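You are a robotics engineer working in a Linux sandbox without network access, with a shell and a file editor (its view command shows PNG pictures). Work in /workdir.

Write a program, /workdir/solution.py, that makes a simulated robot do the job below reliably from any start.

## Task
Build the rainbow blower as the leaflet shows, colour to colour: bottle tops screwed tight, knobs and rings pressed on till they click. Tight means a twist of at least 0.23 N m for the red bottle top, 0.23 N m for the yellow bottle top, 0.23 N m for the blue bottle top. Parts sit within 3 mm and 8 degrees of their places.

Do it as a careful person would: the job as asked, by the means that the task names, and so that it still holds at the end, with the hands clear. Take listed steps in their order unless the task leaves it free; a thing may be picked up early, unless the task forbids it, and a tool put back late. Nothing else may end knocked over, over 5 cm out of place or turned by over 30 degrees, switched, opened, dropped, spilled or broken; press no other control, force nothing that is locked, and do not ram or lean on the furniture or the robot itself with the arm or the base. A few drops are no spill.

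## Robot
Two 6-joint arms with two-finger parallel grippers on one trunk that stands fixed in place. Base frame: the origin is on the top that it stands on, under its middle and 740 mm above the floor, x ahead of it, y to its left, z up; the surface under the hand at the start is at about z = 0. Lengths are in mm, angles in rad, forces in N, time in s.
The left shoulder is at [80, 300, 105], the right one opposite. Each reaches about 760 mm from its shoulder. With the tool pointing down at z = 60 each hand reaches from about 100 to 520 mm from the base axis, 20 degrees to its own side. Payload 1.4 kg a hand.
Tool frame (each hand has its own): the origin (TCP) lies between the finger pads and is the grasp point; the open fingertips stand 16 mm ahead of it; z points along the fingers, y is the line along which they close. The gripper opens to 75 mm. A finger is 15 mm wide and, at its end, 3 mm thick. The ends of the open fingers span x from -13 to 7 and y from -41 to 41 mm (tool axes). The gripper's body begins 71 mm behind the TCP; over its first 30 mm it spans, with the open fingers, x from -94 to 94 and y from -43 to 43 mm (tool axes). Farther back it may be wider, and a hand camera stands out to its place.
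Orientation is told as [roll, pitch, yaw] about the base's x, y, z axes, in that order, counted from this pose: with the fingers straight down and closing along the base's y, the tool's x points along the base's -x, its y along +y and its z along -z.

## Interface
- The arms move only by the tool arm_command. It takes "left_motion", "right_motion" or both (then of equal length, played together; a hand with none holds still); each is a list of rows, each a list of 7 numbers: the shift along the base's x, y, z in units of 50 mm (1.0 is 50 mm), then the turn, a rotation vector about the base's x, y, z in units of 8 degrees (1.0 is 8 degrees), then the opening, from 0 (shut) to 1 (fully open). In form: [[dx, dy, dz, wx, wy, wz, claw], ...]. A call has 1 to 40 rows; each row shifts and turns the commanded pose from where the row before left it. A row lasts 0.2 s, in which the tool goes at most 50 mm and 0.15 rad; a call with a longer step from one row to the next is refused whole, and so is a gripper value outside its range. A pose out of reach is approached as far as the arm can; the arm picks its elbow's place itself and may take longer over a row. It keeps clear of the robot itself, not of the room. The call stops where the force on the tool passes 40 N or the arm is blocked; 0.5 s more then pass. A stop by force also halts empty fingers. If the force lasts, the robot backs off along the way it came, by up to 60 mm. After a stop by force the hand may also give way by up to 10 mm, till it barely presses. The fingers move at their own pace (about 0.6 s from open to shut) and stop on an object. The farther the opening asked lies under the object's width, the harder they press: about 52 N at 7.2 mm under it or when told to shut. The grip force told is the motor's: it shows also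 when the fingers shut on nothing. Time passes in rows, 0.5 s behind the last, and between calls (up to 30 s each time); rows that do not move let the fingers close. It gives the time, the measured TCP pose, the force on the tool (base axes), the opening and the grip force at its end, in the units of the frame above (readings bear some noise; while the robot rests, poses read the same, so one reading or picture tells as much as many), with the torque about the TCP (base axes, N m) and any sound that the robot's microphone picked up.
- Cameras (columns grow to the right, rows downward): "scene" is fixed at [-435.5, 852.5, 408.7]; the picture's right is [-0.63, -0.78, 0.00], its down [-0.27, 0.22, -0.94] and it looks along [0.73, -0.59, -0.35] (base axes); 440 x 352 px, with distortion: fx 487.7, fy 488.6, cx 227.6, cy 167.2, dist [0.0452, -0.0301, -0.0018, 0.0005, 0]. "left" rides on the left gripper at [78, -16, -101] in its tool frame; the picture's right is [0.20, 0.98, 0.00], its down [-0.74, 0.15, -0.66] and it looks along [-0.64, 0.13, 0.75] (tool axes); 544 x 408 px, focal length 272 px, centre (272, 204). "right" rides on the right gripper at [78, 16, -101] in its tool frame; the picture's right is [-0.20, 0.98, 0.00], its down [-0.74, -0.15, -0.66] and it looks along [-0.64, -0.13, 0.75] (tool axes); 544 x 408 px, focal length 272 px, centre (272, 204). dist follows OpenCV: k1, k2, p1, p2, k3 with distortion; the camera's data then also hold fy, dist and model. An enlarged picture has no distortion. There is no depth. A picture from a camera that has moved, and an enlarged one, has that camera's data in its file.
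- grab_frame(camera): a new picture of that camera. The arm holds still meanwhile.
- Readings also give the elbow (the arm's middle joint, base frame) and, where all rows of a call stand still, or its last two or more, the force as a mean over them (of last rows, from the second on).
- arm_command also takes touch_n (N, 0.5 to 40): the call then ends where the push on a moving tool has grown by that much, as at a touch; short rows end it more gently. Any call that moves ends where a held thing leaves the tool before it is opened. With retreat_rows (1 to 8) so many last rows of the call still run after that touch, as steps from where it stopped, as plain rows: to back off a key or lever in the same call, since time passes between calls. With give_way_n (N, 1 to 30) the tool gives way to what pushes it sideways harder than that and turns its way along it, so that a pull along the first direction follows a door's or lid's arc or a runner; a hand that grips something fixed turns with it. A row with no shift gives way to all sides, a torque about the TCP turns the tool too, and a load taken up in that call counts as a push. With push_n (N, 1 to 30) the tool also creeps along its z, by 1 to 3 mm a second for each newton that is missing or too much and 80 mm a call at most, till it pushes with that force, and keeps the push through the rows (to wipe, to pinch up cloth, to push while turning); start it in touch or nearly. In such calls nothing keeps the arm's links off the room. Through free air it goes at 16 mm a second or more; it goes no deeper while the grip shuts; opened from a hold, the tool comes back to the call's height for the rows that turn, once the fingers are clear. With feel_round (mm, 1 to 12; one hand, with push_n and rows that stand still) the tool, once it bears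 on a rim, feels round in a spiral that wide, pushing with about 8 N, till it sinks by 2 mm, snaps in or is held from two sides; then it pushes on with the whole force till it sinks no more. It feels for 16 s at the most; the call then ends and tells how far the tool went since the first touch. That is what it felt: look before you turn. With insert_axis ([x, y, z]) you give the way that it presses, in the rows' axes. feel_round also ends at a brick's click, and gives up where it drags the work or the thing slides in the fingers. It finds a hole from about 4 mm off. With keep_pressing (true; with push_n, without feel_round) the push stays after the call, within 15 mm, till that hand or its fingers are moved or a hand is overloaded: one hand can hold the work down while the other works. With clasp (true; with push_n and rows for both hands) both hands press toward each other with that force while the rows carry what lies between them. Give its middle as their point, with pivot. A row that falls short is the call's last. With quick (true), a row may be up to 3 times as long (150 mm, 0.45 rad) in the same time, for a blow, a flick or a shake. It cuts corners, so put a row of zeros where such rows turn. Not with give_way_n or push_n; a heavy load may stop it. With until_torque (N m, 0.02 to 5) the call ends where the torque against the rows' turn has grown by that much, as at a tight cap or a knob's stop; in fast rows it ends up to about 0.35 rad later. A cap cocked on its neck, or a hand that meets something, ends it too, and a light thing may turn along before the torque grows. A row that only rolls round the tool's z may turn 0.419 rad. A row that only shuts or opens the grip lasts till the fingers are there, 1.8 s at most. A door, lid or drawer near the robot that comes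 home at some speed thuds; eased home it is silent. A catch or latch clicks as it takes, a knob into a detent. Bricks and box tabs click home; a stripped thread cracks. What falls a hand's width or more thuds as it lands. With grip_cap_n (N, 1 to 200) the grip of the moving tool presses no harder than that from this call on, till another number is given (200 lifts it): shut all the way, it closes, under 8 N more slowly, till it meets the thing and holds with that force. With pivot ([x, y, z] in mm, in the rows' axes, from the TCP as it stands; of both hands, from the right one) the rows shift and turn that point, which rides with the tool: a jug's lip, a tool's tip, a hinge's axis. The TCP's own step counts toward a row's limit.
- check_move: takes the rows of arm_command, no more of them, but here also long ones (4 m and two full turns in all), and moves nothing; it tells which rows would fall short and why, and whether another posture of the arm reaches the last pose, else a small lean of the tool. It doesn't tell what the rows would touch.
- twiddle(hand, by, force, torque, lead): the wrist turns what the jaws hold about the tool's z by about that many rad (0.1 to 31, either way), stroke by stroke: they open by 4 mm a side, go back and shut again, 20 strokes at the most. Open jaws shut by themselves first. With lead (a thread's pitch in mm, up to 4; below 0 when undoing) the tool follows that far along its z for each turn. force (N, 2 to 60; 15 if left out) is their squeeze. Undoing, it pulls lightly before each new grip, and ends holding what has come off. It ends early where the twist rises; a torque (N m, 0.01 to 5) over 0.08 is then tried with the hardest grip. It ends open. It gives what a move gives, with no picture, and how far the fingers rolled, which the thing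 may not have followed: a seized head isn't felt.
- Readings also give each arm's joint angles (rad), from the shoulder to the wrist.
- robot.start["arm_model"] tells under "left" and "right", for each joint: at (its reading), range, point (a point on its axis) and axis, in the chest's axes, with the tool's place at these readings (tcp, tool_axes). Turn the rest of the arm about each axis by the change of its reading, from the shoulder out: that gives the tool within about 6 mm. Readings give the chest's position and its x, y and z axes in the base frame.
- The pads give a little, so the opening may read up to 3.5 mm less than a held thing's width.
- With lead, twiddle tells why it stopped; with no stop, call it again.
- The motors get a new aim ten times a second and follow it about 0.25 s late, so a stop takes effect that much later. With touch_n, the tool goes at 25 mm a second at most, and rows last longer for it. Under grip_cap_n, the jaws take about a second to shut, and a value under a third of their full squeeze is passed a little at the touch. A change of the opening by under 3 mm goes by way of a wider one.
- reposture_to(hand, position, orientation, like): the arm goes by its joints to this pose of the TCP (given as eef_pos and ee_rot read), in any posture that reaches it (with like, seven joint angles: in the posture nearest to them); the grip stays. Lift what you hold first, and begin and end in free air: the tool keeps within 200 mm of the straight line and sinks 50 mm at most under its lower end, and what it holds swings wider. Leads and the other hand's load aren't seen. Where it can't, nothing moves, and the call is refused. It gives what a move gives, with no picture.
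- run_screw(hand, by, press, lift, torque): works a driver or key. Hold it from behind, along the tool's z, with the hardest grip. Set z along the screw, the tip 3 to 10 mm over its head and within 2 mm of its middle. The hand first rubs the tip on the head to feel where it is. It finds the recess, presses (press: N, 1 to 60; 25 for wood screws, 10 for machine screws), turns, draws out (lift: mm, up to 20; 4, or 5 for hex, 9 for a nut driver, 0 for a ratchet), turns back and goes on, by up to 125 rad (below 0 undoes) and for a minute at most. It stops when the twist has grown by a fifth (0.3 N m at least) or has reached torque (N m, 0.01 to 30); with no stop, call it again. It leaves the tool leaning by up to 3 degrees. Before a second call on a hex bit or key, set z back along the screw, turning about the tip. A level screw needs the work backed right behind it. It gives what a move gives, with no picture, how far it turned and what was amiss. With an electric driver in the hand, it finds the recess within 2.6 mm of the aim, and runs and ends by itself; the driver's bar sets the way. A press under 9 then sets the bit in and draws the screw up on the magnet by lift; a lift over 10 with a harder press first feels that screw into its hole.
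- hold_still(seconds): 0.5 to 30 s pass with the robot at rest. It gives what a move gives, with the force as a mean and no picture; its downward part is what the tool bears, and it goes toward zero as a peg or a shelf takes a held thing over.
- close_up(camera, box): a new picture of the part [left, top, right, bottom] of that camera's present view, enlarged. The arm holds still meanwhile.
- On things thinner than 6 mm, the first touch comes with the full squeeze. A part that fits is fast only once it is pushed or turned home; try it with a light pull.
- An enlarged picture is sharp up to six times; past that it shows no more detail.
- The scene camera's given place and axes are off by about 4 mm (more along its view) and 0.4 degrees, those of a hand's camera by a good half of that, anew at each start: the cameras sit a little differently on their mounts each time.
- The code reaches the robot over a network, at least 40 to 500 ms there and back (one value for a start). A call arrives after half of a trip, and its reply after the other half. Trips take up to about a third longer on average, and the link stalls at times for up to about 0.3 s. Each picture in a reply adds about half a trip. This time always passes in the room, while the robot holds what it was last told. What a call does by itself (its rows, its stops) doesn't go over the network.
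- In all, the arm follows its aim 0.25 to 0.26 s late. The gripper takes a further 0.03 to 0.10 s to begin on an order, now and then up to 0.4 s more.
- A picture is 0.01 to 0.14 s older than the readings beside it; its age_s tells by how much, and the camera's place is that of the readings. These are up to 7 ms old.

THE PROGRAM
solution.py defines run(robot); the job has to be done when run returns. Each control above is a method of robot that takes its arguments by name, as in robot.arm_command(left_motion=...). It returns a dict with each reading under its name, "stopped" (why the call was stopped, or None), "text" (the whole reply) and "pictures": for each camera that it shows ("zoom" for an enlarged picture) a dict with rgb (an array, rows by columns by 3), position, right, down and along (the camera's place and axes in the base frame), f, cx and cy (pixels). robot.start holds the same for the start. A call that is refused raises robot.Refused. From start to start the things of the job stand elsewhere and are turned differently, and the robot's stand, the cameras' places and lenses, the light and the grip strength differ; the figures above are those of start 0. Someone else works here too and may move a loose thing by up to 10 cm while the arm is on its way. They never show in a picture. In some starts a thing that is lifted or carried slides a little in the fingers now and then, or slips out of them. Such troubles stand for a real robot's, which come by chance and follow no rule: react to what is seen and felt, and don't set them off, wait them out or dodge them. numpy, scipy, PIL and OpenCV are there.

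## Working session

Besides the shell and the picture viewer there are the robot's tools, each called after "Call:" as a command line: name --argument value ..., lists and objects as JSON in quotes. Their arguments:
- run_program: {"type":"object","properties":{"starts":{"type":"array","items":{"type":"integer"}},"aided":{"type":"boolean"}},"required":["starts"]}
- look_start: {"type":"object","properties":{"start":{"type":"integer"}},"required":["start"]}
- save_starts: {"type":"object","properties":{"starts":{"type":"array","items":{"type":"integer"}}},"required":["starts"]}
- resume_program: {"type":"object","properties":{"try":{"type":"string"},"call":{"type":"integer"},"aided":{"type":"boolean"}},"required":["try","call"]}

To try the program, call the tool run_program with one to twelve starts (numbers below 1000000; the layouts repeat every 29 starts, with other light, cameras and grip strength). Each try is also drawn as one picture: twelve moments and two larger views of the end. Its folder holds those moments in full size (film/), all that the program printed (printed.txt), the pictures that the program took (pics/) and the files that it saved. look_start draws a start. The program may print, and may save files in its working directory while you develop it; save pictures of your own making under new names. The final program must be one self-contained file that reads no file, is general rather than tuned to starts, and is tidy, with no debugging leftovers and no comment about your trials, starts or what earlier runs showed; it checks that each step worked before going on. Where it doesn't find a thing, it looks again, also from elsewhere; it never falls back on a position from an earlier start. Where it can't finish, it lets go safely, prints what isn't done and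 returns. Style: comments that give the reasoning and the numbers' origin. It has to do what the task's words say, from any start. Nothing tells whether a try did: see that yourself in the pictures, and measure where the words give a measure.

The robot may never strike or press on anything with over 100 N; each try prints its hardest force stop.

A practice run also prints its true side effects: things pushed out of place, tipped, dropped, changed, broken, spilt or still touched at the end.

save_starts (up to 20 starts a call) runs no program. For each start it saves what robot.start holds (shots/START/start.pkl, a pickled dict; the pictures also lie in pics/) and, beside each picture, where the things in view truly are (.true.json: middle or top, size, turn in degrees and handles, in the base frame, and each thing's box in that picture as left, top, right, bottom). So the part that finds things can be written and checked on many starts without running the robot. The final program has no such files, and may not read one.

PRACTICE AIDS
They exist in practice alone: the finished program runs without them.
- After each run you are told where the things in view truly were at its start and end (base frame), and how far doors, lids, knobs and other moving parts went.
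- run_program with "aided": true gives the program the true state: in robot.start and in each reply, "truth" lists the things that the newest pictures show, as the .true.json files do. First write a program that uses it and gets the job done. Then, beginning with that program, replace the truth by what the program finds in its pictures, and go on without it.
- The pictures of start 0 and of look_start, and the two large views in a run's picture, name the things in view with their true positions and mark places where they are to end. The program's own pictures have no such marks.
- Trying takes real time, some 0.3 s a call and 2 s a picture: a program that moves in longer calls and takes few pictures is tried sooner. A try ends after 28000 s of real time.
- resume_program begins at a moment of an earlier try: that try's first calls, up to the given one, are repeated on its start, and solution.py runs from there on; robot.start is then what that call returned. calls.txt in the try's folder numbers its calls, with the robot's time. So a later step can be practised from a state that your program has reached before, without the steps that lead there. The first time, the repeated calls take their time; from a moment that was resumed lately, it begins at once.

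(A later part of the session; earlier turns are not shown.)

Call:
run_program --starts '[0,1,2,4,7,11,5,6,8,13]' --aided true

```text
start 0: the program ran to its end; ended at 1283 s after 850 calls; force stops 0; side effects: none; picture: runs/026_start0/film.png
truly, at the start (base frame, mm): air box middle [309.0, 223.0, 23.0], turned -94.0 degrees; check valve middle [152.0, 439.0, 14.0], turned -10.0 degrees; red terry pad middle [261.0, -152.0, 7.0], turned 54.0 degrees; check valve middle [135.0, 576.0, 14.0], turned 124.0 degrees; yellow terry pad middle [421.0, -127.0, 7.0], turned -45.0 degrees; check valve middle [343.0, 529.0, 14.0], turned 175.0 degrees; blue terry pad middle [540.0, 328.0, 7.0], turned 107.0 degrees; red tap knob middle [189.0, -19.0, 10.0], turned -176.0 degrees; red bottle top middle [174.0, 278.0, 42.0], turned -159.0 degrees; red clamp ring middle [335.0, 436.0, 11.0], turned -141.0 degrees; yellow tap knob middle [317.0, -59.0, 10.0], turned -84.0 degrees; yellow bottle top middle [124.0, 31.0, 42.0], turned 133.0 degrees; yellow clamp ring middle [67.0, 481.0, 11.0], turned 15.0 degrees; blue tap knob middle [110.0, -39.0, 10.0], turned 144.0 degrees; blue bottle top middle [484.0, 31.0, 42.0], turned 80.0 degrees; blue clamp ring middle [422.0, 543.0, 11.0], turned 27.0 degrees
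truly, at the end (base frame, mm): air box middle [309.0, 222.0, 23.0], turned -94.0 degrees; check valve middle [332.0, 230.0, 46.0], turned -38.0 degrees; red terry pad middle [339.0, 325.0, 119.0], turned 132.0 degrees; check valve middle [325.0, 136.0, 46.0], turned 14.0 degrees; yellow terry pad middle [332.0, 231.0, 119.0], turned -11.0 degrees; check valve middle [339.0, 325.0, 46.0], turned 132.0 degrees; blue terry pad middle [424.0, 190.0, 28.0], turned 87.0 degrees; red tap knob middle [280.0, 330.0, 42.0], turned -172.0 degrees; red bottle top middle [339.0, 325.0, 77.0], turned -90.0 degrees; red clamp ring middle [335.0, 436.0, 11.0], turned -141.0 degrees; yellow tap knob middle [273.0, 235.0, 42.0], turned -50.0 degrees; yellow bottle top middle [332.0, 231.0, 77.0], turned -81.0 degrees; yellow clamp ring middle [67.0, 481.0, 11.0], turned 15.0 degrees; blue bottle top middle [325.0, 136.0, 77.0], turned 152.0 degrees; blue clamp ring middle [422.0, 543.0, 11.0], turned 27.0 degrees; bottle top holder middle [445.0, 250.0, 11.0], turned -90.0 degrees
. DROP red knob 0 [188.75, -14.76, 70.35] | red knob: dropped on purpose | . DROP check valve 1 [349.85, 333.46, 74.54] | red valve: dropped on purpose | yellow valve: the check valve is not where it was | . DROP red bottle top 2 [241.68, 272.87, 53.54] | red bottle: dropped on purpose | red bottle:
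real 1957 cpu 199 sim 1283 calls 850

start 1: the program ran to its end; ended at 293 s after 197 calls; force stops 0; side effects: none; picture: runs/026_start1/film.png
truly, at the start (base frame, mm): air box middle [276.0, -40.0, 23.0], turned -95.0 degrees; red terry pad middle [95.0, -134.0, 7.0], turned 177.0 degrees; check valve middle [100.0, 9.0, 14.0], turned -10.0 degrees; yellow terry pad middle [467.0, -391.0, 7.0], turned 83.0 degrees; check valve middle [152.0, 25.0, 14.0], turned -2.0 degrees; blue terry pad middle [184.0, -364.0, 7.0], turned 153.0 degrees; red tap knob middle [254.0, -257.0, 10.0], turned -123.0 degrees; red bottle top middle [472.0, 58.0, 42.0], turned 36.0 degrees; red clamp ring middle [355.0, 285.0, 11.0], turned 178.0 degrees; yellow tap knob middle [318.0, -236.0, 10.0], turned 110.0 degrees; yellow bottle top middle [481.0, -171.0, 42.0], turned -115.0 degrees; yellow clamp ring middle [310.0, 378.0, 11.0], turned -149.0 degrees; blue tap knob middle [408.0, -286.0, 10.0], turned 55.0 degrees; blue bottle top middle [260.0, 241.0, 42.0], turned -98.0 degrees; bottle top holder middle [395.0, -50.0, 11.0], turned -90.0 degrees; leaflet middle [641.0, -21.0, 133.0], turned -86.0 degrees
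truly, at the end (base frame, mm): air box middle [276.0, -40.0, 23.0], turned -95.0 degrees; red terry pad middle [95.0, -134.0, 7.0], turned 177.0 degrees; check valve middle [100.0, 9.0, 14.0], turned -10.0 degrees; yellow terry pad middle [467.0, -391.0, 7.0], turned 83.0 degrees; check valve middle [152.0, 25.0, 14.0], turned -2.0 degrees; blue terry pad middle [184.0, -364.0, 7.0], turned 153.0 degrees; red tap knob middle [248.0, 68.0, 42.0], turned -65.0 degrees; red bottle top middle [472.0, 58.0, 42.0], turned 36.0 degrees; red clamp ring middle [355.0, 285.0, 11.0], turned 178.0 degrees; yellow tap knob middle [154.0, -48.0, 10.0], turned 90.0 degrees; yellow bottle top middle [481.0, -171.0, 42.0], turned -115.0 degrees; yellow clamp ring middle [310.0, 378.0, 11.0], turned -149.0 degrees; blue tap knob middle [232.0, -121.0, 42.0], turned 95.0 degrees; blue bottle top middle [260.0, 241.0, 42.0], turned -98.0 degrees; bottle top holder middle [395.0, -50.0, 11.0], turned -90.0 degrees
. DROP yellow knob 0 [310.12, -239.54, 70.68] | yellow knob: dropped on purpose | yellow knob: neither arm can get it to its place | yellow knob: neither arm can get it to its place | yellow knob: neither arm can get it to its place | yellow knob: neither arm can get it to its place | yellow knob: n
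real 471 cpu 72 sim 293 calls 197

start 2: the program ran to its end; ended at 629 s after 361 calls; force stops 0; side effects: none; picture: runs/026_start2/film.png
truly, at the start (base frame, mm): air box middle [317.0, 282.0, 23.0], turned -95.0 degrees; check valve middle [206.0, 274.0, 14.0], turned 92.0 degrees; red terry pad middle [251.0, -176.0, 7.0], turned -102.0 degrees; check valve middle [174.0, 157.0, 14.0], turned -68.0 degrees; yellow terry pad middle [140.0, -69.0, 7.0], turned -132.0 degrees; blue terry pad middle [377.0, -84.0, 7.0], turned 26.0 degrees; red tap knob middle [125.0, 58.0, 10.0], turned -100.0 degrees; red bottle top middle [506.0, 147.0, 42.0], turned 77.0 degrees; red clamp ring middle [236.0, 619.0, 11.0], turned 61.0 degrees; yellow tap knob middle [441.0, -16.0, 10.0], turned -105.0 degrees; yellow bottle top middle [306.0, 14.0, 42.0], turned 86.0 degrees; yellow clamp ring middle [433.0, 665.0, 11.0], turned 169.0 degrees; blue tap knob middle [496.0, 41.0, 10.0], turned -178.0 degrees; blue bottle top middle [503.0, 462.0, 42.0], turned -29.0 degrees; bottle top holder middle [469.0, 322.0, 11.0], turned -96.0 degrees; leaflet middle [672.0, 359.0, 133.0], turned -93.0 degrees
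truly, at the end (base frame, mm): air box middle [317.0, 282.0, 23.0], turned -95.0 degrees; check valve middle [101.0, 381.0, 10.0], turned 130.0 degrees; red terry pad middle [251.0, -176.0, 7.0], turned -102.0 degrees; check valve middle [339.0, 290.0, 46.0], turned -29.0 degrees; yellow terry pad middle [140.0, -69.0, 7.0], turned -132.0 degrees; blue terry pad middle [377.0, -84.0, 7.0], turned 26.0 degrees; red tap knob middle [290.0, 390.0, 42.0], turned -160.0 degrees; red bottle top middle [506.0, 147.0, 42.0], turned 77.0 degrees; red clamp ring middle [236.0, 619.0, 11.0], turned 61.0 degrees; yellow tap knob middle [281.0, 296.0, 42.0], turned -58.0 degrees; yellow bottle top middle [306.0, 14.0, 42.0], turned 86.0 degrees; blue tap knob middle [272.0, 201.0, 42.0], turned -174.0 degrees; blue bottle top middle [503.0, 462.0, 42.0], turned -29.0 degrees; blue clamp ring middle [179.0, 424.0, 11.0], turned -37.0 degrees; bottle top holder middle [469.0, 322.0, 11.0], turned -96.0 degrees; leaflet middle [672.0, 359.0, 133.0], turned -93.0 degrees
. DROP red knob 1 [287.42, 388.49, 68.25] | red knob: dropped on purpose | . DROP check valve 2 [274.95, 306.91, 81.01] | red valve: dropped on purpose | blue valve: neither arm can get it to its place | blue valve: neither arm can get it to its place | blue valve: the check valve is not where it wa
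real 954 cpu 187 sim 628 calls 361

start 4: the program ran to its end; ended at 1384 s after 978 calls; force stops 0; side effects: none; picture: runs/026_start4/film.png
truly, at the start (base frame, mm): air box middle [308.0, -74.0, 23.0], turned -95.0 degrees; check valve middle [323.0, 245.0, 14.0], turned 173.0 degrees; red terry pad middle [115.0, -178.0, 7.0], turned -37.0 degrees; check valve middle [334.0, 382.0, 14.0], turned 63.0 degrees; yellow terry pad middle [185.0, -286.0, 7.0], turned -22.0 degrees; check valve middle [375.0, 162.0, 14.0], turned -159.0 degrees; blue terry pad middle [368.0, -338.0, 7.0], turned 33.0 degrees; red tap knob middle [197.0, -88.0, 10.0], turned -167.0 degrees; red bottle top middle [436.0, -32.0, 48.0], turned -94.0 degrees; red clamp ring middle [428.0, 254.0, 11.0], turned -43.0 degrees; yellow tap knob middle [243.0, -419.0, 10.0], turned -173.0 degrees; yellow bottle top middle [146.0, 16.0, 42.0], turned -9.0 degrees; yellow clamp ring middle [121.0, 146.0, 11.0], turned -39.0 degrees; blue tap knob middle [487.0, -264.0, 10.0], turned -79.0 degrees; blue bottle top middle [495.0, 36.0, 42.0], turned -75.0 degrees; blue clamp ring middle [181.0, 256.0, 11.0], turned -157.0 degrees
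truly, at the end (base frame, mm): air box middle [314.0, -78.0, 23.0], turned -99.0 degrees; check valve middle [323.0, -166.0, 46.0], turned -35.0 degrees; red terry pad middle [352.0, 22.0, 119.0], turned -15.0 degrees; check valve middle [351.0, 23.0, 46.0], turned -44.0 degrees; yellow terry pad middle [338.0, -72.0, 119.0], turned -29.0 degrees; check valve middle [337.0, -72.0, 46.0], turned 168.0 degrees; blue terry pad middle [323.0, -165.0, 119.0], turned 69.0 degrees; red tap knob middle [293.0, 31.0, 42.0], turned -152.0 degrees; red bottle top middle [352.0, 22.0, 77.0], turned -37.0 degrees; red clamp ring middle [352.0, 22.0, 119.0], turned -74.0 degrees; yellow tap knob middle [279.0, -63.0, 42.0], turned -92.0 degrees; yellow bottle top middle [338.0, -72.0, 77.0], turned 65.0 degrees; yellow clamp ring middle [338.0, -72.0, 119.0], turned -131.0 degrees; blue tap knob middle [265.0, -157.0, 42.0], turned -51.0 degrees; blue bottle top middle [323.0, -165.0, 77.0], turned -30.0 degrees; blue clamp ring middle [323.0, -165.0, 119.0], turned 66.0 degrees
. DROP red knob 1 [270.43, 22.21, 70.25] | red knob: dropped on purpose | . DROP check valve 1 [345.64, 44.59, 72.01] | red valve: dropped on purpose | . DROP red bottle top 2 [438.19, -30.15, 29.59] | red bottle: dropped on purpose | . DROP yellow terry pad 0 [194.85, -289.06, 73.06] | yellow pad: 
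real 2176 cpu 182 sim 1384 calls 978

start 7: the program ran to its end; ended at 1510 s after 1021 calls; force stops 0; side effects: none; picture: runs/026_start7/film.png
truly, at the start (base frame, mm): air box middle [300.0, -260.0, 23.0], turned -90.0 degrees; red terry pad middle [359.0, -484.0, 7.0], turned 104.0 degrees; check valve middle [398.0, 29.0, 14.0], turned -81.0 degrees; yellow terry pad middle [441.0, -524.0, 7.0], turned -17.0 degrees; check valve middle [425.0, 109.0, 14.0], turned 13.0 degrees; blue terry pad middle [525.0, -594.0, 7.0], turned 169.0 degrees; red tap knob middle [266.0, -495.0, 10.0], turned 135.0 degrees; red bottle top middle [127.0, -458.0, 42.0], turned -142.0 degrees; red clamp ring middle [501.0, 64.0, 11.0], turned -7.0 degrees; yellow tap knob middle [322.0, -605.0, 10.0], turned 67.0 degrees; yellow bottle top middle [510.0, -413.0, 42.0], turned -136.0 degrees; blue tap knob middle [157.0, -607.0, 10.0], turned 109.0 degrees; blue bottle top middle [172.0, -314.0, 42.0], turned -14.0 degrees; blue clamp ring middle [528.0, -109.0, 11.0], turned 79.0 degrees; bottle top holder middle [445.0, -250.0, 11.0], turned -90.0 degrees
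truly, at the end (base frame, mm): air box middle [300.0, -260.0, 23.0], turned -90.0 degrees; check valve middle [321.0, -345.0, 46.0], turned -70.0 degrees; red terry pad middle [322.0, -155.0, 119.0], turned -170.0 degrees; check valve middle [322.0, -156.0, 46.0], turned -108.0 degrees; yellow terry pad middle [322.0, -250.0, 119.0], turned 27.0 degrees; check valve middle [322.0, -251.0, 46.0], turned -26.0 degrees; blue terry pad middle [322.0, -346.0, 119.0], turned -169.0 degrees; red tap knob middle [263.0, -155.0, 42.0], turned -1.0 degrees; red bottle top middle [322.0, -155.0, 77.0], turned 38.0 degrees; red clamp ring middle [322.0, -155.0, 119.0], turned -15.0 degrees; yellow tap knob middle [263.0, -250.0, 42.0], turned 127.0 degrees; yellow bottle top middle [322.0, -250.0, 77.0], turned -22.0 degrees; yellow clamp ring middle [396.0, -168.0, 23.0], turned 142.0 degrees; blue tap knob middle [263.0, -345.0, 42.0], turned 168.0 degrees; blue bottle top middle [322.0, -345.0, 77.0], turned 20.0 degrees; blue clamp ring middle [322.0, -345.0, 119.0], turned 48.0 degrees
. DROP red knob 0 [262.62, -493.05, 70.89] | red knob: dropped on purpose | . DROP check valve 2 [356.07, -76.6, 70.27] | red valve: dropped on purpose | . DROP blue bottle top 1 [318.66, -368.36, 103.21] | blue bottle: dropped on purpose | . DROP red terry pad 1 [336.35, -175.5, 151.31] | red pad: 
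real 2273 cpu 212 sim 1510 calls 1021

start 11: the program ran to its end; ended at 967 s after 695 calls; force stops 0; side effects: none; picture: runs/026_start11/film.png
truly, at the start (base frame, mm): air box middle [328.0, 67.0, 23.0], turned -93.0 degrees; check valve middle [316.0, 381.0, 14.0], turned -10.0 degrees; red terry pad middle [266.0, -202.0, 7.0], turned -94.0 degrees; check valve middle [342.0, 440.0, 14.0], turned 9.0 degrees; yellow terry pad middle [351.0, -200.0, 7.0], turned 31.0 degrees; check valve middle [133.0, 171.0, 14.0], turned -124.0 degrees; blue terry pad middle [146.0, -100.0, 7.0], turned 175.0 degrees; red tap knob middle [346.0, -321.0, 10.0], turned -110.0 degrees; red bottle top middle [451.0, -194.0, 42.0], turned 84.0 degrees; red clamp ring middle [469.0, 406.0, 11.0], turned 128.0 degrees; yellow tap knob middle [209.0, -280.0, 10.0], turned 156.0 degrees; yellow bottle top middle [480.0, 256.0, 42.0], turned 66.0 degrees; yellow clamp ring middle [331.0, 275.0, 11.0], turned -113.0 degrees; blue tap knob middle [153.0, -29.0, 10.0], turned -170.0 degrees; blue bottle top middle [172.0, 81.0, 42.0], turned 151.0 degrees; blue clamp ring middle [157.0, 424.0, 11.0], turned 170.0 degrees
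truly, at the end (base frame, mm): air box middle [328.0, 66.0, 23.0], turned -93.0 degrees; check valve middle [181.0, -13.0, 10.0], turned -102.0 degrees; red terry pad middle [266.0, -202.0, 7.0], turned -94.0 degrees; check valve middle [355.0, 170.0, 46.0], turned 6.0 degrees; yellow terry pad middle [351.0, -200.0, 7.0], turned 31.0 degrees; check valve middle [350.0, 75.0, 46.0], turned -141.0 degrees; blue terry pad middle [146.0, -100.0, 7.0], turned 175.0 degrees; red tap knob middle [297.0, 173.0, 42.0], turned -36.0 degrees; red bottle top middle [451.0, -194.0, 42.0], turned 84.0 degrees; red clamp ring middle [469.0, 406.0, 11.0], turned 128.0 degrees; yellow tap knob middle [291.0, 79.0, 42.0], turned -109.0 degrees; yellow bottle top middle [479.0, 229.0, 42.0], turned 66.0 degrees; yellow clamp ring middle [331.0, 275.0, 11.0], turned -113.0 degrees; blue tap knob middle [286.0, -16.0, 42.0], turned 154.0 degrees; blue bottle top middle [172.0, 81.0, 42.0], turned 151.0 degrees; blue clamp ring middle [157.0, 424.0, 11.0], turned 170.0 degrees
. DROP blue knob 1 [270.16, -13.58, 66.93] | blue knob: dropped on purpose | . DROP check valve 2 [402.29, 265.41, 102.64] | red valve: dropped on purpose | Not done: blue valve, red bottle, yellow bottle, blue bottle, red pad,
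real 1293 cpu 181 sim 967 calls 695

start 5: the program ran to its end; ended at 1665 s after 1167 calls; force stops 0; side effects: none; picture: runs/026_start5/film.png
truly, at the start (base frame, mm): air box middle [324.0, -128.0, 23.0], turned -96.0 degrees; check valve middle [374.0, 217.0, 14.0], turned 173.0 degrees; red terry pad middle [197.0, -278.0, 7.0], turned 178.0 degrees; check valve middle [303.0, 188.0, 14.0], turned 4.0 degrees; yellow terry pad middle [512.0, -299.0, 7.0], turned 144.0 degrees; check valve middle [522.0, 171.0, 14.0], turned -121.0 degrees; red tap knob middle [293.0, -502.0, 10.0], turned -129.0 degrees; red bottle top middle [522.0, -78.0, 42.0], turned 125.0 degrees; yellow tap knob middle [280.0, -383.0, 10.0], turned 93.0 degrees; yellow bottle top middle [515.0, -198.0, 42.0], turned 99.0 degrees; yellow clamp ring middle [228.0, 174.0, 11.0], turned -56.0 degrees; blue tap knob middle [458.0, -448.0, 10.0], turned -137.0 degrees; blue bottle top middle [417.0, 79.0, 42.0], turned 10.0 degrees; blue clamp ring middle [242.0, 320.0, 11.0], turned 159.0 degrees; bottle top holder middle [445.0, -100.0, 11.0], turned -90.0 degrees; leaflet middle [691.0, -20.0, 133.0], turned -90.0 degrees
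truly, at the end (base frame, mm): air box middle [324.0, -129.0, 23.0], turned -98.0 degrees; check valve middle [333.0, -216.0, 46.0], turned -68.0 degrees; check valve middle [361.0, -28.0, 46.0], turned 17.0 degrees; yellow terry pad middle [347.0, -122.0, 119.0], turned 174.0 degrees; check valve middle [347.0, -122.0, 46.0], turned -162.0 degrees; blue terry pad middle [333.0, -216.0, 119.0], turned 105.0 degrees; red tap knob middle [303.0, -20.0, 42.0], turned -48.0 degrees; red bottle top middle [362.0, -28.0, 77.0], turned -177.0 degrees; red clamp ring middle [362.0, -28.0, 119.0], turned 17.0 degrees; yellow tap knob middle [289.0, -113.0, 42.0], turned 60.0 degrees; yellow bottle top middle [348.0, -122.0, 77.0], turned 173.0 degrees; yellow clamp ring middle [348.0, -122.0, 119.0], turned -94.0 degrees; blue tap knob middle [275.0, -207.0, 42.0], turned -140.0 degrees; blue bottle top middle [334.0, -216.0, 77.0], turned 130.0 degrees; blue clamp ring middle [334.0, -216.0, 119.0], turned 7.0 degrees; bottle top holder middle [446.0, -100.0, 11.0], turned -90.0 degrees
. DROP yellow knob 1 [293.88, -139.87, 76.73] | yellow knob: dropped on purpose | blue knob: the blue knob is not where it was | . DROP check valve 1 [361.77, -9.14, 79.25] | red valve: dropped on purpose | . DROP blue bottle top 2 [392.8, -153.56, 76.77] | blue bottle: dropped on purpose | blue bot
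real 2595 cpu 234 sim 1665 calls 1166

start 6: the program ran to its end; ended at 830 s after 687 calls; force stops 0; side effects: none; picture: runs/026_start6/film.png
truly, at the start (base frame, mm): air box middle [326.0, 100.0, 23.0], turned -88.0 degrees; check valve middle [508.0, 53.0, 14.0], turned 173.0 degrees; red terry pad middle [403.0, -281.0, 7.0], turned 20.0 degrees; check valve middle [318.0, 334.0, 14.0], turned 95.0 degrees; yellow terry pad middle [410.0, -139.0, 7.0], turned -167.0 degrees; check valve middle [266.0, 308.0, 14.0], turned -153.0 degrees; blue terry pad middle [177.0, -178.0, 7.0], turned -22.0 degrees; red tap knob middle [406.0, -201.0, 10.0], turned 1.0 degrees; red bottle top middle [134.0, -67.0, 42.0], turned 35.0 degrees; red clamp ring middle [305.0, 486.0, 11.0], turned 88.0 degrees; yellow tap knob middle [479.0, -176.0, 10.0], turned 136.0 degrees; yellow bottle top middle [314.0, -287.0, 42.0], turned -155.0 degrees; yellow clamp ring middle [204.0, 159.0, 11.0], turned -81.0 degrees; blue tap knob middle [276.0, -169.0, 10.0], turned -154.0 degrees; blue bottle top middle [491.0, 237.0, 42.0], turned -69.0 degrees; blue clamp ring middle [393.0, 375.0, 11.0], turned 13.0 degrees
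truly, at the end (base frame, mm): air box middle [326.0, 100.0, 23.0], turned -88.0 degrees; check valve middle [348.0, 111.0, 46.0], turned 168.0 degrees; red terry pad middle [403.0, -281.0, 7.0], turned 20.0 degrees; check valve middle [277.0, -114.0, 10.0], turned -38.0 degrees; yellow terry pad middle [410.0, -139.0, 7.0], turned -167.0 degrees; check valve middle [345.0, 205.0, 46.0], turned 179.0 degrees; blue terry pad middle [177.0, -178.0, 7.0], turned -22.0 degrees; red tap knob middle [286.0, 204.0, 42.0], turned 71.0 degrees; red bottle top middle [134.0, -67.0, 42.0], turned 35.0 degrees; red clamp ring middle [305.0, 486.0, 11.0], turned 88.0 degrees; yellow tap knob middle [289.0, 109.0, 42.0], turned -177.0 degrees; yellow bottle top middle [314.0, -287.0, 42.0], turned -155.0 degrees; yellow clamp ring middle [204.0, 159.0, 11.0], turned -81.0 degrees; blue tap knob middle [292.0, 14.0, 42.0], turned -130.0 degrees; blue bottle top middle [491.0, 237.0, 42.0], turned -69.0 degrees; blue clamp ring middle [276.0, 327.0, 11.0], turned 28.0 degrees
. DROP blue knob 1 [294.45, -9.63, 69.94] | blue knob: dropped on purpose | . DROP check valve 0 [336.6, 336.37, 71.05] | red valve: dropped on purpose | blue valve: the fingers closed to 24 mm, not on the check valve | blue valve: the fingers closed to 24 mm, not on the check valve | Not done: blue
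real 1193 cpu 169 sim 830 calls 687

start 8: the program ran to its end; ended at 339 s after 206 calls; force stops 0; side effects: none; picture: runs/026_start8/film.png
truly, at the start (base frame, mm): air box middle [300.0, 40.0, 23.0], turned -90.0 degrees; check valve middle [140.0, 364.0, 14.0], turned -131.0 degrees; red terry pad middle [162.0, -17.0, 7.0], turned 159.0 degrees; check valve middle [72.0, 140.0, 14.0], turned -112.0 degrees; yellow terry pad middle [255.0, -164.0, 7.0], turned -131.0 degrees; check valve middle [518.0, 189.0, 14.0], turned 4.0 degrees; blue terry pad middle [262.0, -317.0, 7.0], turned 89.0 degrees; red tap knob middle [468.0, -223.0, 10.0], turned 45.0 degrees; red bottle top middle [505.0, -147.0, 42.0], turned 104.0 degrees; red clamp ring middle [424.0, 290.0, 11.0], turned 179.0 degrees; yellow tap knob middle [403.0, -166.0, 10.0], turned -151.0 degrees; yellow bottle top middle [382.0, 157.0, 42.0], turned -163.0 degrees; yellow clamp ring middle [159.0, 133.0, 11.0], turned -151.0 degrees; blue tap knob middle [182.0, -102.0, 10.0], turned -128.0 degrees; blue bottle top middle [528.0, 374.0, 42.0], turned -175.0 degrees; blue clamp ring middle [269.0, 264.0, 11.0], turned 99.0 degrees
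truly, at the end (base frame, mm): air box middle [300.0, 40.0, 23.0], turned -90.0 degrees; check valve middle [140.0, 364.0, 14.0], turned -131.0 degrees; red terry pad middle [162.0, -17.0, 7.0], turned 159.0 degrees; check valve middle [72.0, 140.0, 14.0], turned -112.0 degrees; yellow terry pad middle [255.0, -164.0, 7.0], turned -131.0 degrees; check valve middle [518.0, 189.0, 14.0], turned 4.0 degrees; blue terry pad middle [262.0, -317.0, 7.0], turned 89.0 degrees; red tap knob middle [263.0, 145.0, 42.0], turned 119.0 degrees; red bottle top middle [505.0, -147.0, 42.0], turned 104.0 degrees; red clamp ring middle [424.0, 290.0, 11.0], turned 179.0 degrees; yellow tap knob middle [263.0, 50.0, 42.0], turned -114.0 degrees; yellow bottle top middle [382.0, 157.0, 42.0], turned -163.0 degrees; yellow clamp ring middle [159.0, 133.0, 11.0], turned -151.0 degrees; blue tap knob middle [172.0, -110.0, 10.0], turned 102.0 degrees; blue bottle top middle [528.0, 374.0, 42.0], turned -175.0 degrees; blue clamp ring middle [269.0, 264.0, 11.0], turned 99.0 degrees
. DROP blue knob 2 [184.3, -98.56, 24.97] | blue knob: dropped on purpose | blue knob: neither arm can get it to its place | blue knob: neither arm can get it to its place | blue knob: neither arm can get it to its place | blue knob: neither arm can get it to its place | blue knob: neither arm can g
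real 549 cpu 89 sim 339 calls 206

start 13: the program ran to its end; ended at 1195 s after 732 calls; force stops 0; side effects: none; picture: runs/026_start13/film.png
truly, at the start (base frame, mm): air box middle [331.0, -12.0, 23.0], turned -91.0 degrees; check valve middle [198.0, 238.0, 14.0], turned 141.0 degrees; red terry pad middle [269.0, -396.0, 7.0], turned 166.0 degrees; check valve middle [204.0, 58.0, 14.0], turned -180.0 degrees; yellow terry pad middle [168.0, -197.0, 7.0], turned -10.0 degrees; check valve middle [269.0, 299.0, 14.0], turned 90.0 degrees; blue terry pad middle [350.0, -376.0, 7.0], turned 164.0 degrees; red tap knob middle [534.0, -217.0, 10.0], turned -46.0 degrees; red bottle top middle [508.0, 213.0, 42.0], turned 42.0 degrees; red clamp ring middle [119.0, 146.0, 11.0], turned 14.0 degrees; yellow tap knob middle [515.0, -99.0, 10.0], turned -104.0 degrees; yellow bottle top middle [364.0, -278.0, 42.0], turned 100.0 degrees; yellow clamp ring middle [400.0, 230.0, 11.0], turned -108.0 degrees; blue tap knob middle [157.0, -2.0, 10.0], turned -70.0 degrees; blue bottle top middle [526.0, 8.0, 42.0], turned -145.0 degrees; blue clamp ring middle [280.0, 213.0, 11.0], turned 146.0 degrees
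truly, at the end (base frame, mm): air box middle [331.0, -12.0, 23.0], turned -91.0 degrees; check valve middle [352.0, -3.0, 46.0], turned 95.0 degrees; red terry pad middle [269.0, -396.0, 7.0], turned 166.0 degrees; check valve middle [351.0, -97.0, 46.0], turned 148.0 degrees; yellow terry pad middle [168.0, -197.0, 7.0], turned -10.0 degrees; blue terry pad middle [350.0, -376.0, 7.0], turned 164.0 degrees; red tap knob middle [296.0, 94.0, 42.0], turned 6.0 degrees; red bottle top middle [355.0, 92.0, 77.0], turned 65.0 degrees; red clamp ring middle [119.0, 146.0, 11.0], turned 14.0 degrees; yellow tap knob middle [294.0, -1.0, 42.0], turned -75.0 degrees; yellow bottle top middle [353.0, -3.0, 77.0], turned 179.0 degrees; yellow clamp ring middle [400.0, 230.0, 11.0], turned -108.0 degrees; blue tap knob middle [292.0, -96.0, 42.0], turned -71.0 degrees; blue bottle top middle [567.0, 4.0, 34.0], turned -125.0 degrees; blue clamp ring middle [280.0, 213.0, 11.0], turned 146.0 degrees; bottle top holder middle [445.0, -50.0, 11.0], turned -90.0 degrees
. DROP blue knob 0 [158.06, 6.36, 72.81] | blue knob: dropped on purpose | . DROP check valve 0 [257.4, 300.44, 71.37] | red valve: dropped on purpose | . DROP blue bottle top 0 [528.67, 11.71, 70.67] | blue bottle: dropped on purpose | blue bottle: it has not been found | blue bottle: it has not be
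real 1726 cpu 139 sim 1195 calls 732
```

```bash
cd /workdir; for s in 1 8 2 11 6; do echo "== $s"; grep -E "TROUBLE|choose|anyhow.*\[\(1\.[5-9]" runs/026_start$s/out.txt | sed -E 's/^\[ *([0-9]+) +[0-9.]+\] +\.? ?/\1 /; s/\[\((1\.[0-9]+, [0-9]+, -?[0-9]+)\).*\)\]/\1/' | awk '/DROP/{n++} n>=ENVIRON["K"]' K=1 | cut -c1-150 | tail -n 22; done
```

```text
== 1
69 TROUBLE DROP yellow knob 0 [310.12, -239.54, 70.68]
69 TROUBLE yellow knob: dropped on purpose
76 anyhow yellow knob 1.72, 86, 12 1.0 [[0.89, 0.44, 0.07], [277.61, -244.31, 11.97]]
76 choose 13.18 right 75 [277.61, -244.31, 11.97] [[0.47, 0.0, 0.88], [155.31, -48.0, 5.63]]
97 choose 5.11 right 8 [162.15, -44.87, 0.0] None
102 TROUBLE yellow knob: neither arm can get it to its place
108 anyhow yellow knob 1.85, 176, 21 1.0 [[0.06, 0.01, -1.0], [153.91, -49.5, 20.71]]
108 TROUBLE yellow knob: neither arm can get it to its place
113 anyhow yellow knob 1.89, 178, 20 1.0 [[0.02, -0.03, -1.0], [153.86, -49.64, 20.48]]
113 TROUBLE yellow knob: neither arm can get it to its place
119 anyhow yellow knob 1.83, 175, 21 1.0 [[-0.01, -0.08, -1.0], [154.65, -49.29, 20.95]]
119 choose 4.52 right 8 [254.74, -257.94, -0.02] None
122 choose 4.68 right 8 [195.23, -227.37, 0.0] None
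124 choose 4.83 right 8 [166.03, -212.03, 0.0] None
151 choose 4.21 right 15 [407.97, -286.55, 0.02] None
176 TROUBLE yellow knob: neither arm can get it to its place
181 anyhow yellow knob 1.88, 177, 21 1.0 [[-0.02, 0.05, -1.0], [155.35, -48.01, 20.61]]
181 TROUBLE yellow knob: neither arm can get it to its place
187 anyhow yellow knob 1.88, 177, 21 1.0 [[0.05, 0.0, -1.0], [152.77, -49.78, 20.53]]
187 TROUBLE yellow knob: neither arm can get it to its place
192 anyhow yellow knob 1.9, 178, 21 1.0 [[0.03, -0.03, -1.0], [153.82, -49.1, 20.5]]
192 TROUBLE yellow knob: neither arm can get it to its place
== 8
62 anyhow yellow bottle top 1.81, 33, 8 1.0 [[-0.54, 0.03, 0.84], [405.17, 155.88, 7.81]]
62 choose 4.86 right 15 [181.82, -102.06, -0.08] None
76 TROUBLE DROP blue knob 2 [184.3, -98.56, 24.97]
76 TROUBLE blue knob: dropped on purpose
83 anyhow blue knob 1.86, 89, 12 1.0 [[-0.98, -0.17, 0.02], [214.91, -94.32, 12.0]]
83 choose 14.75 left 75 [214.91, -94.32, 12.0] [[0.47, 0.0, 0.88], [175.31, -112.0, 5.63]]
105 choose 5.19 left 15 [181.24, -112.98, 0.0] None
110 TROUBLE blue knob: neither arm can get it to its place
116 anyhow blue knob 1.88, 178, 20 1.0 [[-0.02, 0.03, -1.0], [173.63, -110.65, 20.46]]
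116 TROUBLE blue knob: neither arm can get it to its place
122 anyhow blue knob 1.9, 180, 20 1.0 [[0.0, -0.0, -1.0], [172.46, -112.23, 20.06]]
122 TROUBLE blue knob: neither arm can get it to its place
128 anyhow blue knob 1.87, 178, 20 1.0 [[-0.0, -0.04, -1.0], [172.67, -109.84, 20.45]]
128 choose 4.52 right 15 [402.74, -166.59, -0.08] None
157 choose 4.86 right 15 [467.39, -222.94, -0.08] None
185 TROUBLE blue knob: neither arm can get it to its place
190 anyhow blue knob 1.78, 175, 21 1.0 [[0.08, -0.04, -1.0], [172.62, -108.62, 20.96]]
190 TROUBLE blue knob: neither arm can get it to its place
195 anyhow blue knob 1.87, 180, 20 1.0 [[0.01, -0.0, -1.0], [174.18, -109.51, 20.09]]
195 TROUBLE blue knob: neither arm can get it to its place
201 anyhow blue knob 1.91, 179, 20 1.0 [[0.01, -0.01, -1.0], [172.48, -111.86, 20.12]]
201 TROUBLE blue knob: neither arm can get it to its place
== 2
203 choose 4.69 left 15 [341.87, 568.63, -0.03] None
230 choose 4.4 left 8 [172.32, 157.39, 0.02] None
258 TROUBLE blue valve: neither arm can get it to its place
270 anyhow check valve 1.88, 105, 14 1.0 [[-0.56, -0.79, -0.25], [109.29, 394.33, 13.84]]
270 TROUBLE blue valve: neither arm can get it to its place
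276 anyhow check valve 1.51, 104, 14 1.0 [[-0.55, -0.8, -0.25], [107.61, 392.41, 13.72]]
281 anyhow check valve 1.78, 63, 12 0.81 [[0.02, -0.89, 0.45], [108.88, 392.89, 12.08]]
281 choose 20.5 left 60 [108.88, 392.89, 12.08] [[-0.47, 0.0, 0.88], [246.57, 88.0, 6.34]]
285 TROUBLE blue valve: the check valve is not where it was
298 anyhow check valve 1.82, 105, 14 1.0 [[-0.56, -0.79, -0.25], [109.45, 395.05, 13.9]]
298 TROUBLE blue valve: neither arm can get it to its place
305 anyhow check valve 1.55, 104, 14 1.0 [[-0.55, -0.8, -0.24], [107.61, 389.34, 13.65]]
309 anyhow check valve 1.81, 63, 12 0.81 [[0.02, -0.89, 0.45], [108.42, 392.72, 12.05]]
309 choose 21.29 left 60 [108.42, 392.72, 12.05] [[-0.47, 0.0, 0.88], [246.57, 88.0, 6.34]]
314 TROUBLE blue valve: the check valve is not where it was
327 anyhow check valve 1.87, 105, 14 1.0 [[-0.56, -0.79, -0.25], [109.41, 395.02, 13.86]]
327 TROUBLE blue valve: neither arm can get it to its place
338 anyhow check valve 1.82, 63, 12 0.81 [[0.02, -0.89, 0.45], [108.46, 392.8, 12.06]]
338 choose 22.59 left 75 [108.46, 392.8, 12.06] [[0.33, 0.33, 0.88], [235.35, 83.35, 6.34]]
343 TROUBLE blue valve: the check valve is not where it was
356 anyhow check valve 1.86, 105, 14 1.0 [[-0.56, -0.79, -0.25], [108.79, 394.24, 13.81]]
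356 TROUBLE blue valve: neither arm can get it to its place
== 11
403 choose 14.18 right 75 [167.96, -14.07, 13.5] [[0.33, 0.33, 0.88], [175.35, -16.65, 6.34]]
407 choose 22.85 left 105 [166.29, -11.83, 11.49] [[1.0, 0.0, 0.0], [166.0, -12.0, 13.5]]
430 choose 14.19 right 75 [166.04, -12.34, 13.5] [[0.33, 0.33, 0.88], [175.35, -16.65, 6.34]]
435 choose 22.85 right 105 [164.31, -11.79, 11.91] [[1.0, 0.0, 0.0], [166.0, -12.0, 13.5]]
455 choose 14.19 right 75 [166.48, -11.35, 13.5] [[0.33, 0.33, 0.88], [175.35, -16.65, 6.34]]
458 choose 22.93 left 105 [162.18, -13.07, 11.33] [[1.0, 0.0, 0.0], [166.0, -12.0, 13.5]]
481 choose 14.19 right 75 [166.2, -12.65, 13.5] [[0.33, 0.33, 0.88], [175.35, -16.65, 6.34]]
484 choose 22.87 left 105 [163.19, -11.65, 11.58] [[1.0, 0.0, 0.0], [166.0, -12.0, 13.5]]
505 choose 14.19 right 75 [165.76, -11.32, 13.5] [[0.33, 0.33, 0.88], [175.35, -16.65, 6.34]]
509 choose 22.82 left 105 [163.75, -10.13, 11.91] [[1.0, 0.0, 0.0], [166.0, -12.0, 13.5]]
530 choose 14.19 right 75 [166.68, -12.4, 13.5] [[0.33, 0.33, 0.88], [175.35, -16.65, 6.34]]
534 choose 22.86 left 105 [164.46, -10.97, 11.77] [[1.0, 0.0, 0.0], [166.0, -12.0, 13.5]]
555 choose 14.19 right 75 [166.06, -11.97, 13.5] [[0.33, 0.33, 0.88], [175.35, -16.65, 6.34]]
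559 choose 22.88 left 105 [163.87, -10.47, 11.42] [[1.0, 0.0, 0.0], [166.0, -12.0, 13.5]]
585 choose 14.19 right 75 [165.43, -11.97, 13.5] [[0.33, 0.33, 0.88], [175.35, -16.65, 6.34]]
589 choose 22.87 left 105 [163.57, -10.66, 11.7] [[1.0, 0.0, 0.0], [166.0, -12.0, 13.5]]
610 choose 14.19 right 75 [166.69, -12.27, 13.5] [[0.33, 0.33, 0.88], [175.35, -16.65, 6.34]]
614 choose 22.81 left 105 [164.79, -11.29, 12.04] [[1.0, 0.0, 0.0], [166.0, -12.0, 13.5]]
635 choose 14.18 right 75 [166.13, -14.29, 13.5] [[0.33, 0.33, 0.88], [175.35, -16.65, 6.34]]
640 choose 22.83 left 105 [163.97, -12.51, 11.97] [[1.0, 0.0, 0.0], [166.0, -12.0, 13.5]]
661 choose 14.19 right 75 [166.05, -11.72, 13.5] [[0.33, 0.33, 0.88], [175.35, -16.65, 6.34]]
666 choose 22.84 left 105 [163.18, -10.2, 11.69] [[1.0, 0.0, 0.0], [166.0, -12.0, 13.5]]
== 6
412 choose 11.29 right 75 [264.52, -111.25, 13.5] [[0.47, 0.0, 0.88], [273.43, -112.0, 6.34]]
417 choose 18.36 right 105 [262.17, -112.12, 12.0] [[1.0, 0.0, 0.0], [266.0, -112.0, 13.5]]
439 choose 11.29 right 75 [265.77, -112.53, 13.5] [[0.47, 0.0, 0.88], [273.43, -112.0, 6.34]]
444 choose 18.38 right 105 [263.4, -113.59, 11.66] [[1.0, 0.0, 0.0], [266.0, -112.0, 13.5]]
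466 choose 11.29 right 75 [265.64, -111.3, 13.5] [[0.47, 0.0, 0.88], [273.43, -112.0, 6.34]]
471 choose 17.91 right 90 [262.0, -113.29, 11.79] [[1.0, 0.0, 0.0], [266.0, -112.0, 13.5]]
495 choose 11.29 right 75 [266.15, -113.45, 13.5] [[0.47, 0.0, 0.88], [273.43, -112.0, 6.34]]
499 choose 18.43 right 105 [263.49, -113.56, 11.39] [[1.0, 0.0, 0.0], [266.0, -112.0, 13.5]]
518 choose 11.3 right 75 [266.57, -112.72, 13.5] [[0.47, 0.0, 0.88], [273.43, -112.0, 6.34]]
521 choose 17.89 right 90 [258.85, -116.06, 12.14] [[1.0, 0.0, 0.0], [266.0, -112.0, 13.5]]
542 choose 11.29 right 75 [265.67, -112.62, 13.5] [[0.47, 0.0, 0.88], [273.43, -112.0, 6.34]]
545 choose 18.37 right 105 [264.48, -113.01, 11.84] [[1.0, 0.0, 0.0], [266.0, -112.0, 13.5]]
565 choose 11.29 right 75 [266.12, -112.12, 13.5] [[0.47, 0.0, 0.88], [273.43, -112.0, 6.34]]
568 choose 18.32 right 105 [263.72, -113.16, 12.25] [[1.0, 0.0, 0.0], [266.0, -112.0, 13.5]]
588 choose 11.3 right 75 [267.35, -111.62, 13.5] [[0.47, 0.0, 0.88], [273.43, -112.0, 6.34]]
591 choose 17.98 right 90 [263.75, -115.02, 11.32] [[1.0, 0.0, 0.0], [266.0, -112.0, 13.5]]
610 choose 11.29 right 75 [265.11, -112.07, 13.5] [[0.47, 0.0, 0.88], [273.43, -112.0, 6.34]]
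613 choose 18.4 right 90 [261.63, -111.88, 11.29] [[1.0, 0.0, 0.0], [266.0, -112.0, 13.5]]
634 choose 11.3 right 75 [266.74, -110.5, 13.5] [[0.47, 0.0, 0.88], [273.43, -112.0, 6.34]]
637 choose 18.34 right 105 [265.52, -112.13, 12.06] [[1.0, 0.0, 0.0], [266.0, -112.0, 13.5]]
659 choose 11.31 right 75 [267.98, -111.54, 13.5] [[0.47, 0.0, 0.88], [273.43, -112.0, 6.34]]
663 choose 18.38 right 105 [265.52, -110.69, 11.72] [[1.0, 0.0, 0.0], [266.0, -112.0, 13.5]]
```

```bash
cd /workdir; ls -d runs/0*_start* | wc -l; for f in runs/0*_start*/out.txt; do n=$(grep -c "gripped" $f); d=$(grep -cE "left the tool" $f); p=$(grep -c "on purpose" $f); echo "$f $n $d $p"; done | awk '{g+=$2; d+=$3; if ($3>0) print} END {print "grips", g, "left the tool", d}'; grep -h "left the tool" runs/0*_start*/out.txt | cut -c1-200 | head
```

```text
94
runs/014_start10/out.txt 4 1 0
runs/014_start3/out.txt 4 1 0
grips 1210 left the tool 2
[ 151  283.2]   . turn 418 [49.0, -28.0, -11.1] -161 [0.4, -0.1, 0.1] [-0.06, 0.03, 0.03] stopped in row 6 (right hand): the held thing left the tool; the commanded pose is now the measured one ['stop
[ 170  259.5]   . turn 631 [-35.6, -37.3, -19.0] 89 [0.0, 0.3, 0.0] [0.04, 0.03, -0.01] stopped in row 1 (right hand): the held thing left the tool; the commanded pose is now the measured one ['stoppe
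```

```bash
cd /workdir; for s in 0 7 13 5; do echo "== $s"; grep -E "TROUBLE|choose|anyhow.*\[\(1\.[3-9]" runs/026_start$s/out.txt | sed -E 's/^\[ *([0-9]+) +[0-9.]+\] +\.? ?/\1 /; s/\[\((1\.[0-9]+, [0-9]+, -?[0-9]+)\).*\)\]/\1/' | cut -c1-130 > /tmp/l.txt; case $s in 0) awk '/DROP.*pad/{n=1} n' /tmp/l.txt | head -16;; 7) awk '/DROP.*ring/{n=1} n' /tmp/l.txt | head -14;; 13) awk '/DROP.*bottle/{n=1} n' /tmp/l.txt | head -14;; 5) grep TROUBLE /tmp/l.txt;; esac; done; grep TROUBLE runs/026_start0/out.txt | cut -c1-120 | sed -n 5,14p
```

```text
== 0
710 TROUBLE DROP blue terry pad 2 [421.9, 188.54, 127.67]
710 TROUBLE blue pad: dropped on purpose
720 anyhow blue terry pad 1.85, 61, 20 1.0 [[-0.41, 0.77, 0.49], [429.22, 179.61, 20.1]]
720 choose 13.82 left 60 [429.22, 179.61, 20.1] [[0.47, 0.0, 0.88], [316.95, -12.0, 10.8]]
725 TROUBLE blue pad: neither arm can get it to its place
730 anyhow blue terry pad 1.88, 71, 22 1.0 [[-0.75, -0.58, 0.32], [433.26, 195.57, 22.26]]
730 TROUBLE blue pad: neither arm can get it to its place
735 anyhow blue terry pad 1.9, 56, 19 0.91 [[-0.06, -0.83, 0.55], [425.64, 197.69, 19.17]]
735 choose 11.45 left 30 [425.64, 197.69, 19.17] None
739 TROUBLE blue pad: the blue terry pad is not where it was
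756 anyhow blue terry pad 1.49, 0, 23 0.91 [[-0.01, 0.01, 1.0], [423.65, 188.28, 22.63]]
759 anyhow blue terry pad 1.87, 55, 19 1.0 [[-0.41, -0.72, 0.57], [429.28, 196.12, 18.94]]
759 choose 9.03 left 30 [421.88, -127.36, -0.05] None
787 choose 5.87 left 22 [261.12, -153.5, 0.1] None
819 TROUBLE blue pad: neither arm can get it to its place
824 anyhow blue terry pad 1.86, 47, 17 1.0 [[-0.1, 0.73, 0.68], [426.17, 180.34, 16.87]]
== 7
909 TROUBLE DROP yellow clamp ring 1 [325.94, -233.21, 150.71]
909 TROUBLE yellow ring: dropped on purpose
916 anyhow yellow clamp ring 1.89, 28, 14 0.93 [[-0.47, -0.0, 0.88], [402.34, -167.92, 14.32]]
916 TROUBLE yellow ring: neither arm can get it to its place
924 anyhow yellow clamp ring 1.76, 28, 14 0.95 [[-0.47, 0.01, 0.89], [401.41, -169.09, 14.08]]
924 TROUBLE yellow ring: neither arm can get it to its place
930 anyhow yellow clamp ring 1.86, 28, 14 1.0 [[-0.47, -0.0, 0.88], [400.25, -169.07, 14.21]]
930 TROUBLE yellow ring: neither arm can get it to its place
936 anyhow yellow clamp ring 1.89, 28, 14 1.0 [[-0.47, -0.0, 0.88], [402.23, -167.87, 14.19]]
936 choose 4.17 right 15 [528.53, -110.07, -0.05] None
966 choose 9.14 right 30 [501.72, 63.4, 0.01] None
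997 TROUBLE yellow ring: neither arm can get it to its place
1005 anyhow yellow clamp ring 1.74, 28, 14 0.95 [[-0.46, 0.01, 0.89], [401.08, -169.13, 14.07]]
1005 TROUBLE yellow ring: neither arm can get it to its place
== 13
324 TROUBLE DROP blue bottle top 0 [528.67, 11.71, 70.67]
324 TROUBLE blue bottle: dropped on purpose
368 TROUBLE blue bottle: it has not been found
410 TROUBLE blue bottle: it has not been found
447 TROUBLE blue bottle: it has not been found
476 choose 6.9 left 22 [508.24, 212.41, -0.51] None
587 choose 7.08 right 22 [363.2, -278.85, 0.6] None
703 TROUBLE blue bottle: neither arm can get it to its place
708 TROUBLE blue bottle: neither arm can get it to its place
718 TROUBLE blue bottle: neither arm can get it to its place
727 TROUBLE blue bottle: neither arm can get it to its place
== 5
61 TROUBLE DROP yellow knob 1 [293.88, -139.87, 76.73]
61 TROUBLE yellow knob: dropped on purpose
104 TROUBLE blue knob: the blue knob is not where it was
187 TROUBLE DROP check valve 1 [361.77, -9.14, 79.25]
187 TROUBLE red valve: dropped on purpose
373 TROUBLE DROP blue bottle top 2 [392.8, -153.56, 76.77]
373 TROUBLE blue bottle: dropped on purpose
414 TROUBLE blue bottle: it has not been found
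834 TROUBLE DROP red terry pad 2 [314.69, -116.26, 192.14]
834 TROUBLE red pad: dropped on purpose
981 TROUBLE DROP red clamp ring 1 [352.71, -9.97, 162.78]
981 TROUBLE red ring: dropped on purpose
[ 241  349.4] TROUBLE yellow valve: the check valve is not where it was
[ 322  443.1]   . TROUBLE DROP red bottle top 2 [241.68, 272.87, 53.54]
[ 322  443.1] TROUBLE red bottle: dropped on purpose
[ 360  501.7] TROUBLE red bottle: the red bottle top is not where it was
[ 710 1031.9]   . TROUBLE DROP blue terry pad 2 [421.9, 188.54, 127.67]
[ 710 1031.9] TROUBLE blue pad: dropped on purpose
[ 725 1063.2] TROUBLE blue pad: neither arm can get it to its place
[ 730 1069.7] TROUBLE blue pad: neither arm can get it to its place
[ 739 1093.4] TROUBLE blue pad: the blue terry pad is not where it was
[ 819 1215.8] TROUBLE blue pad: neither arm can get it to its place
```

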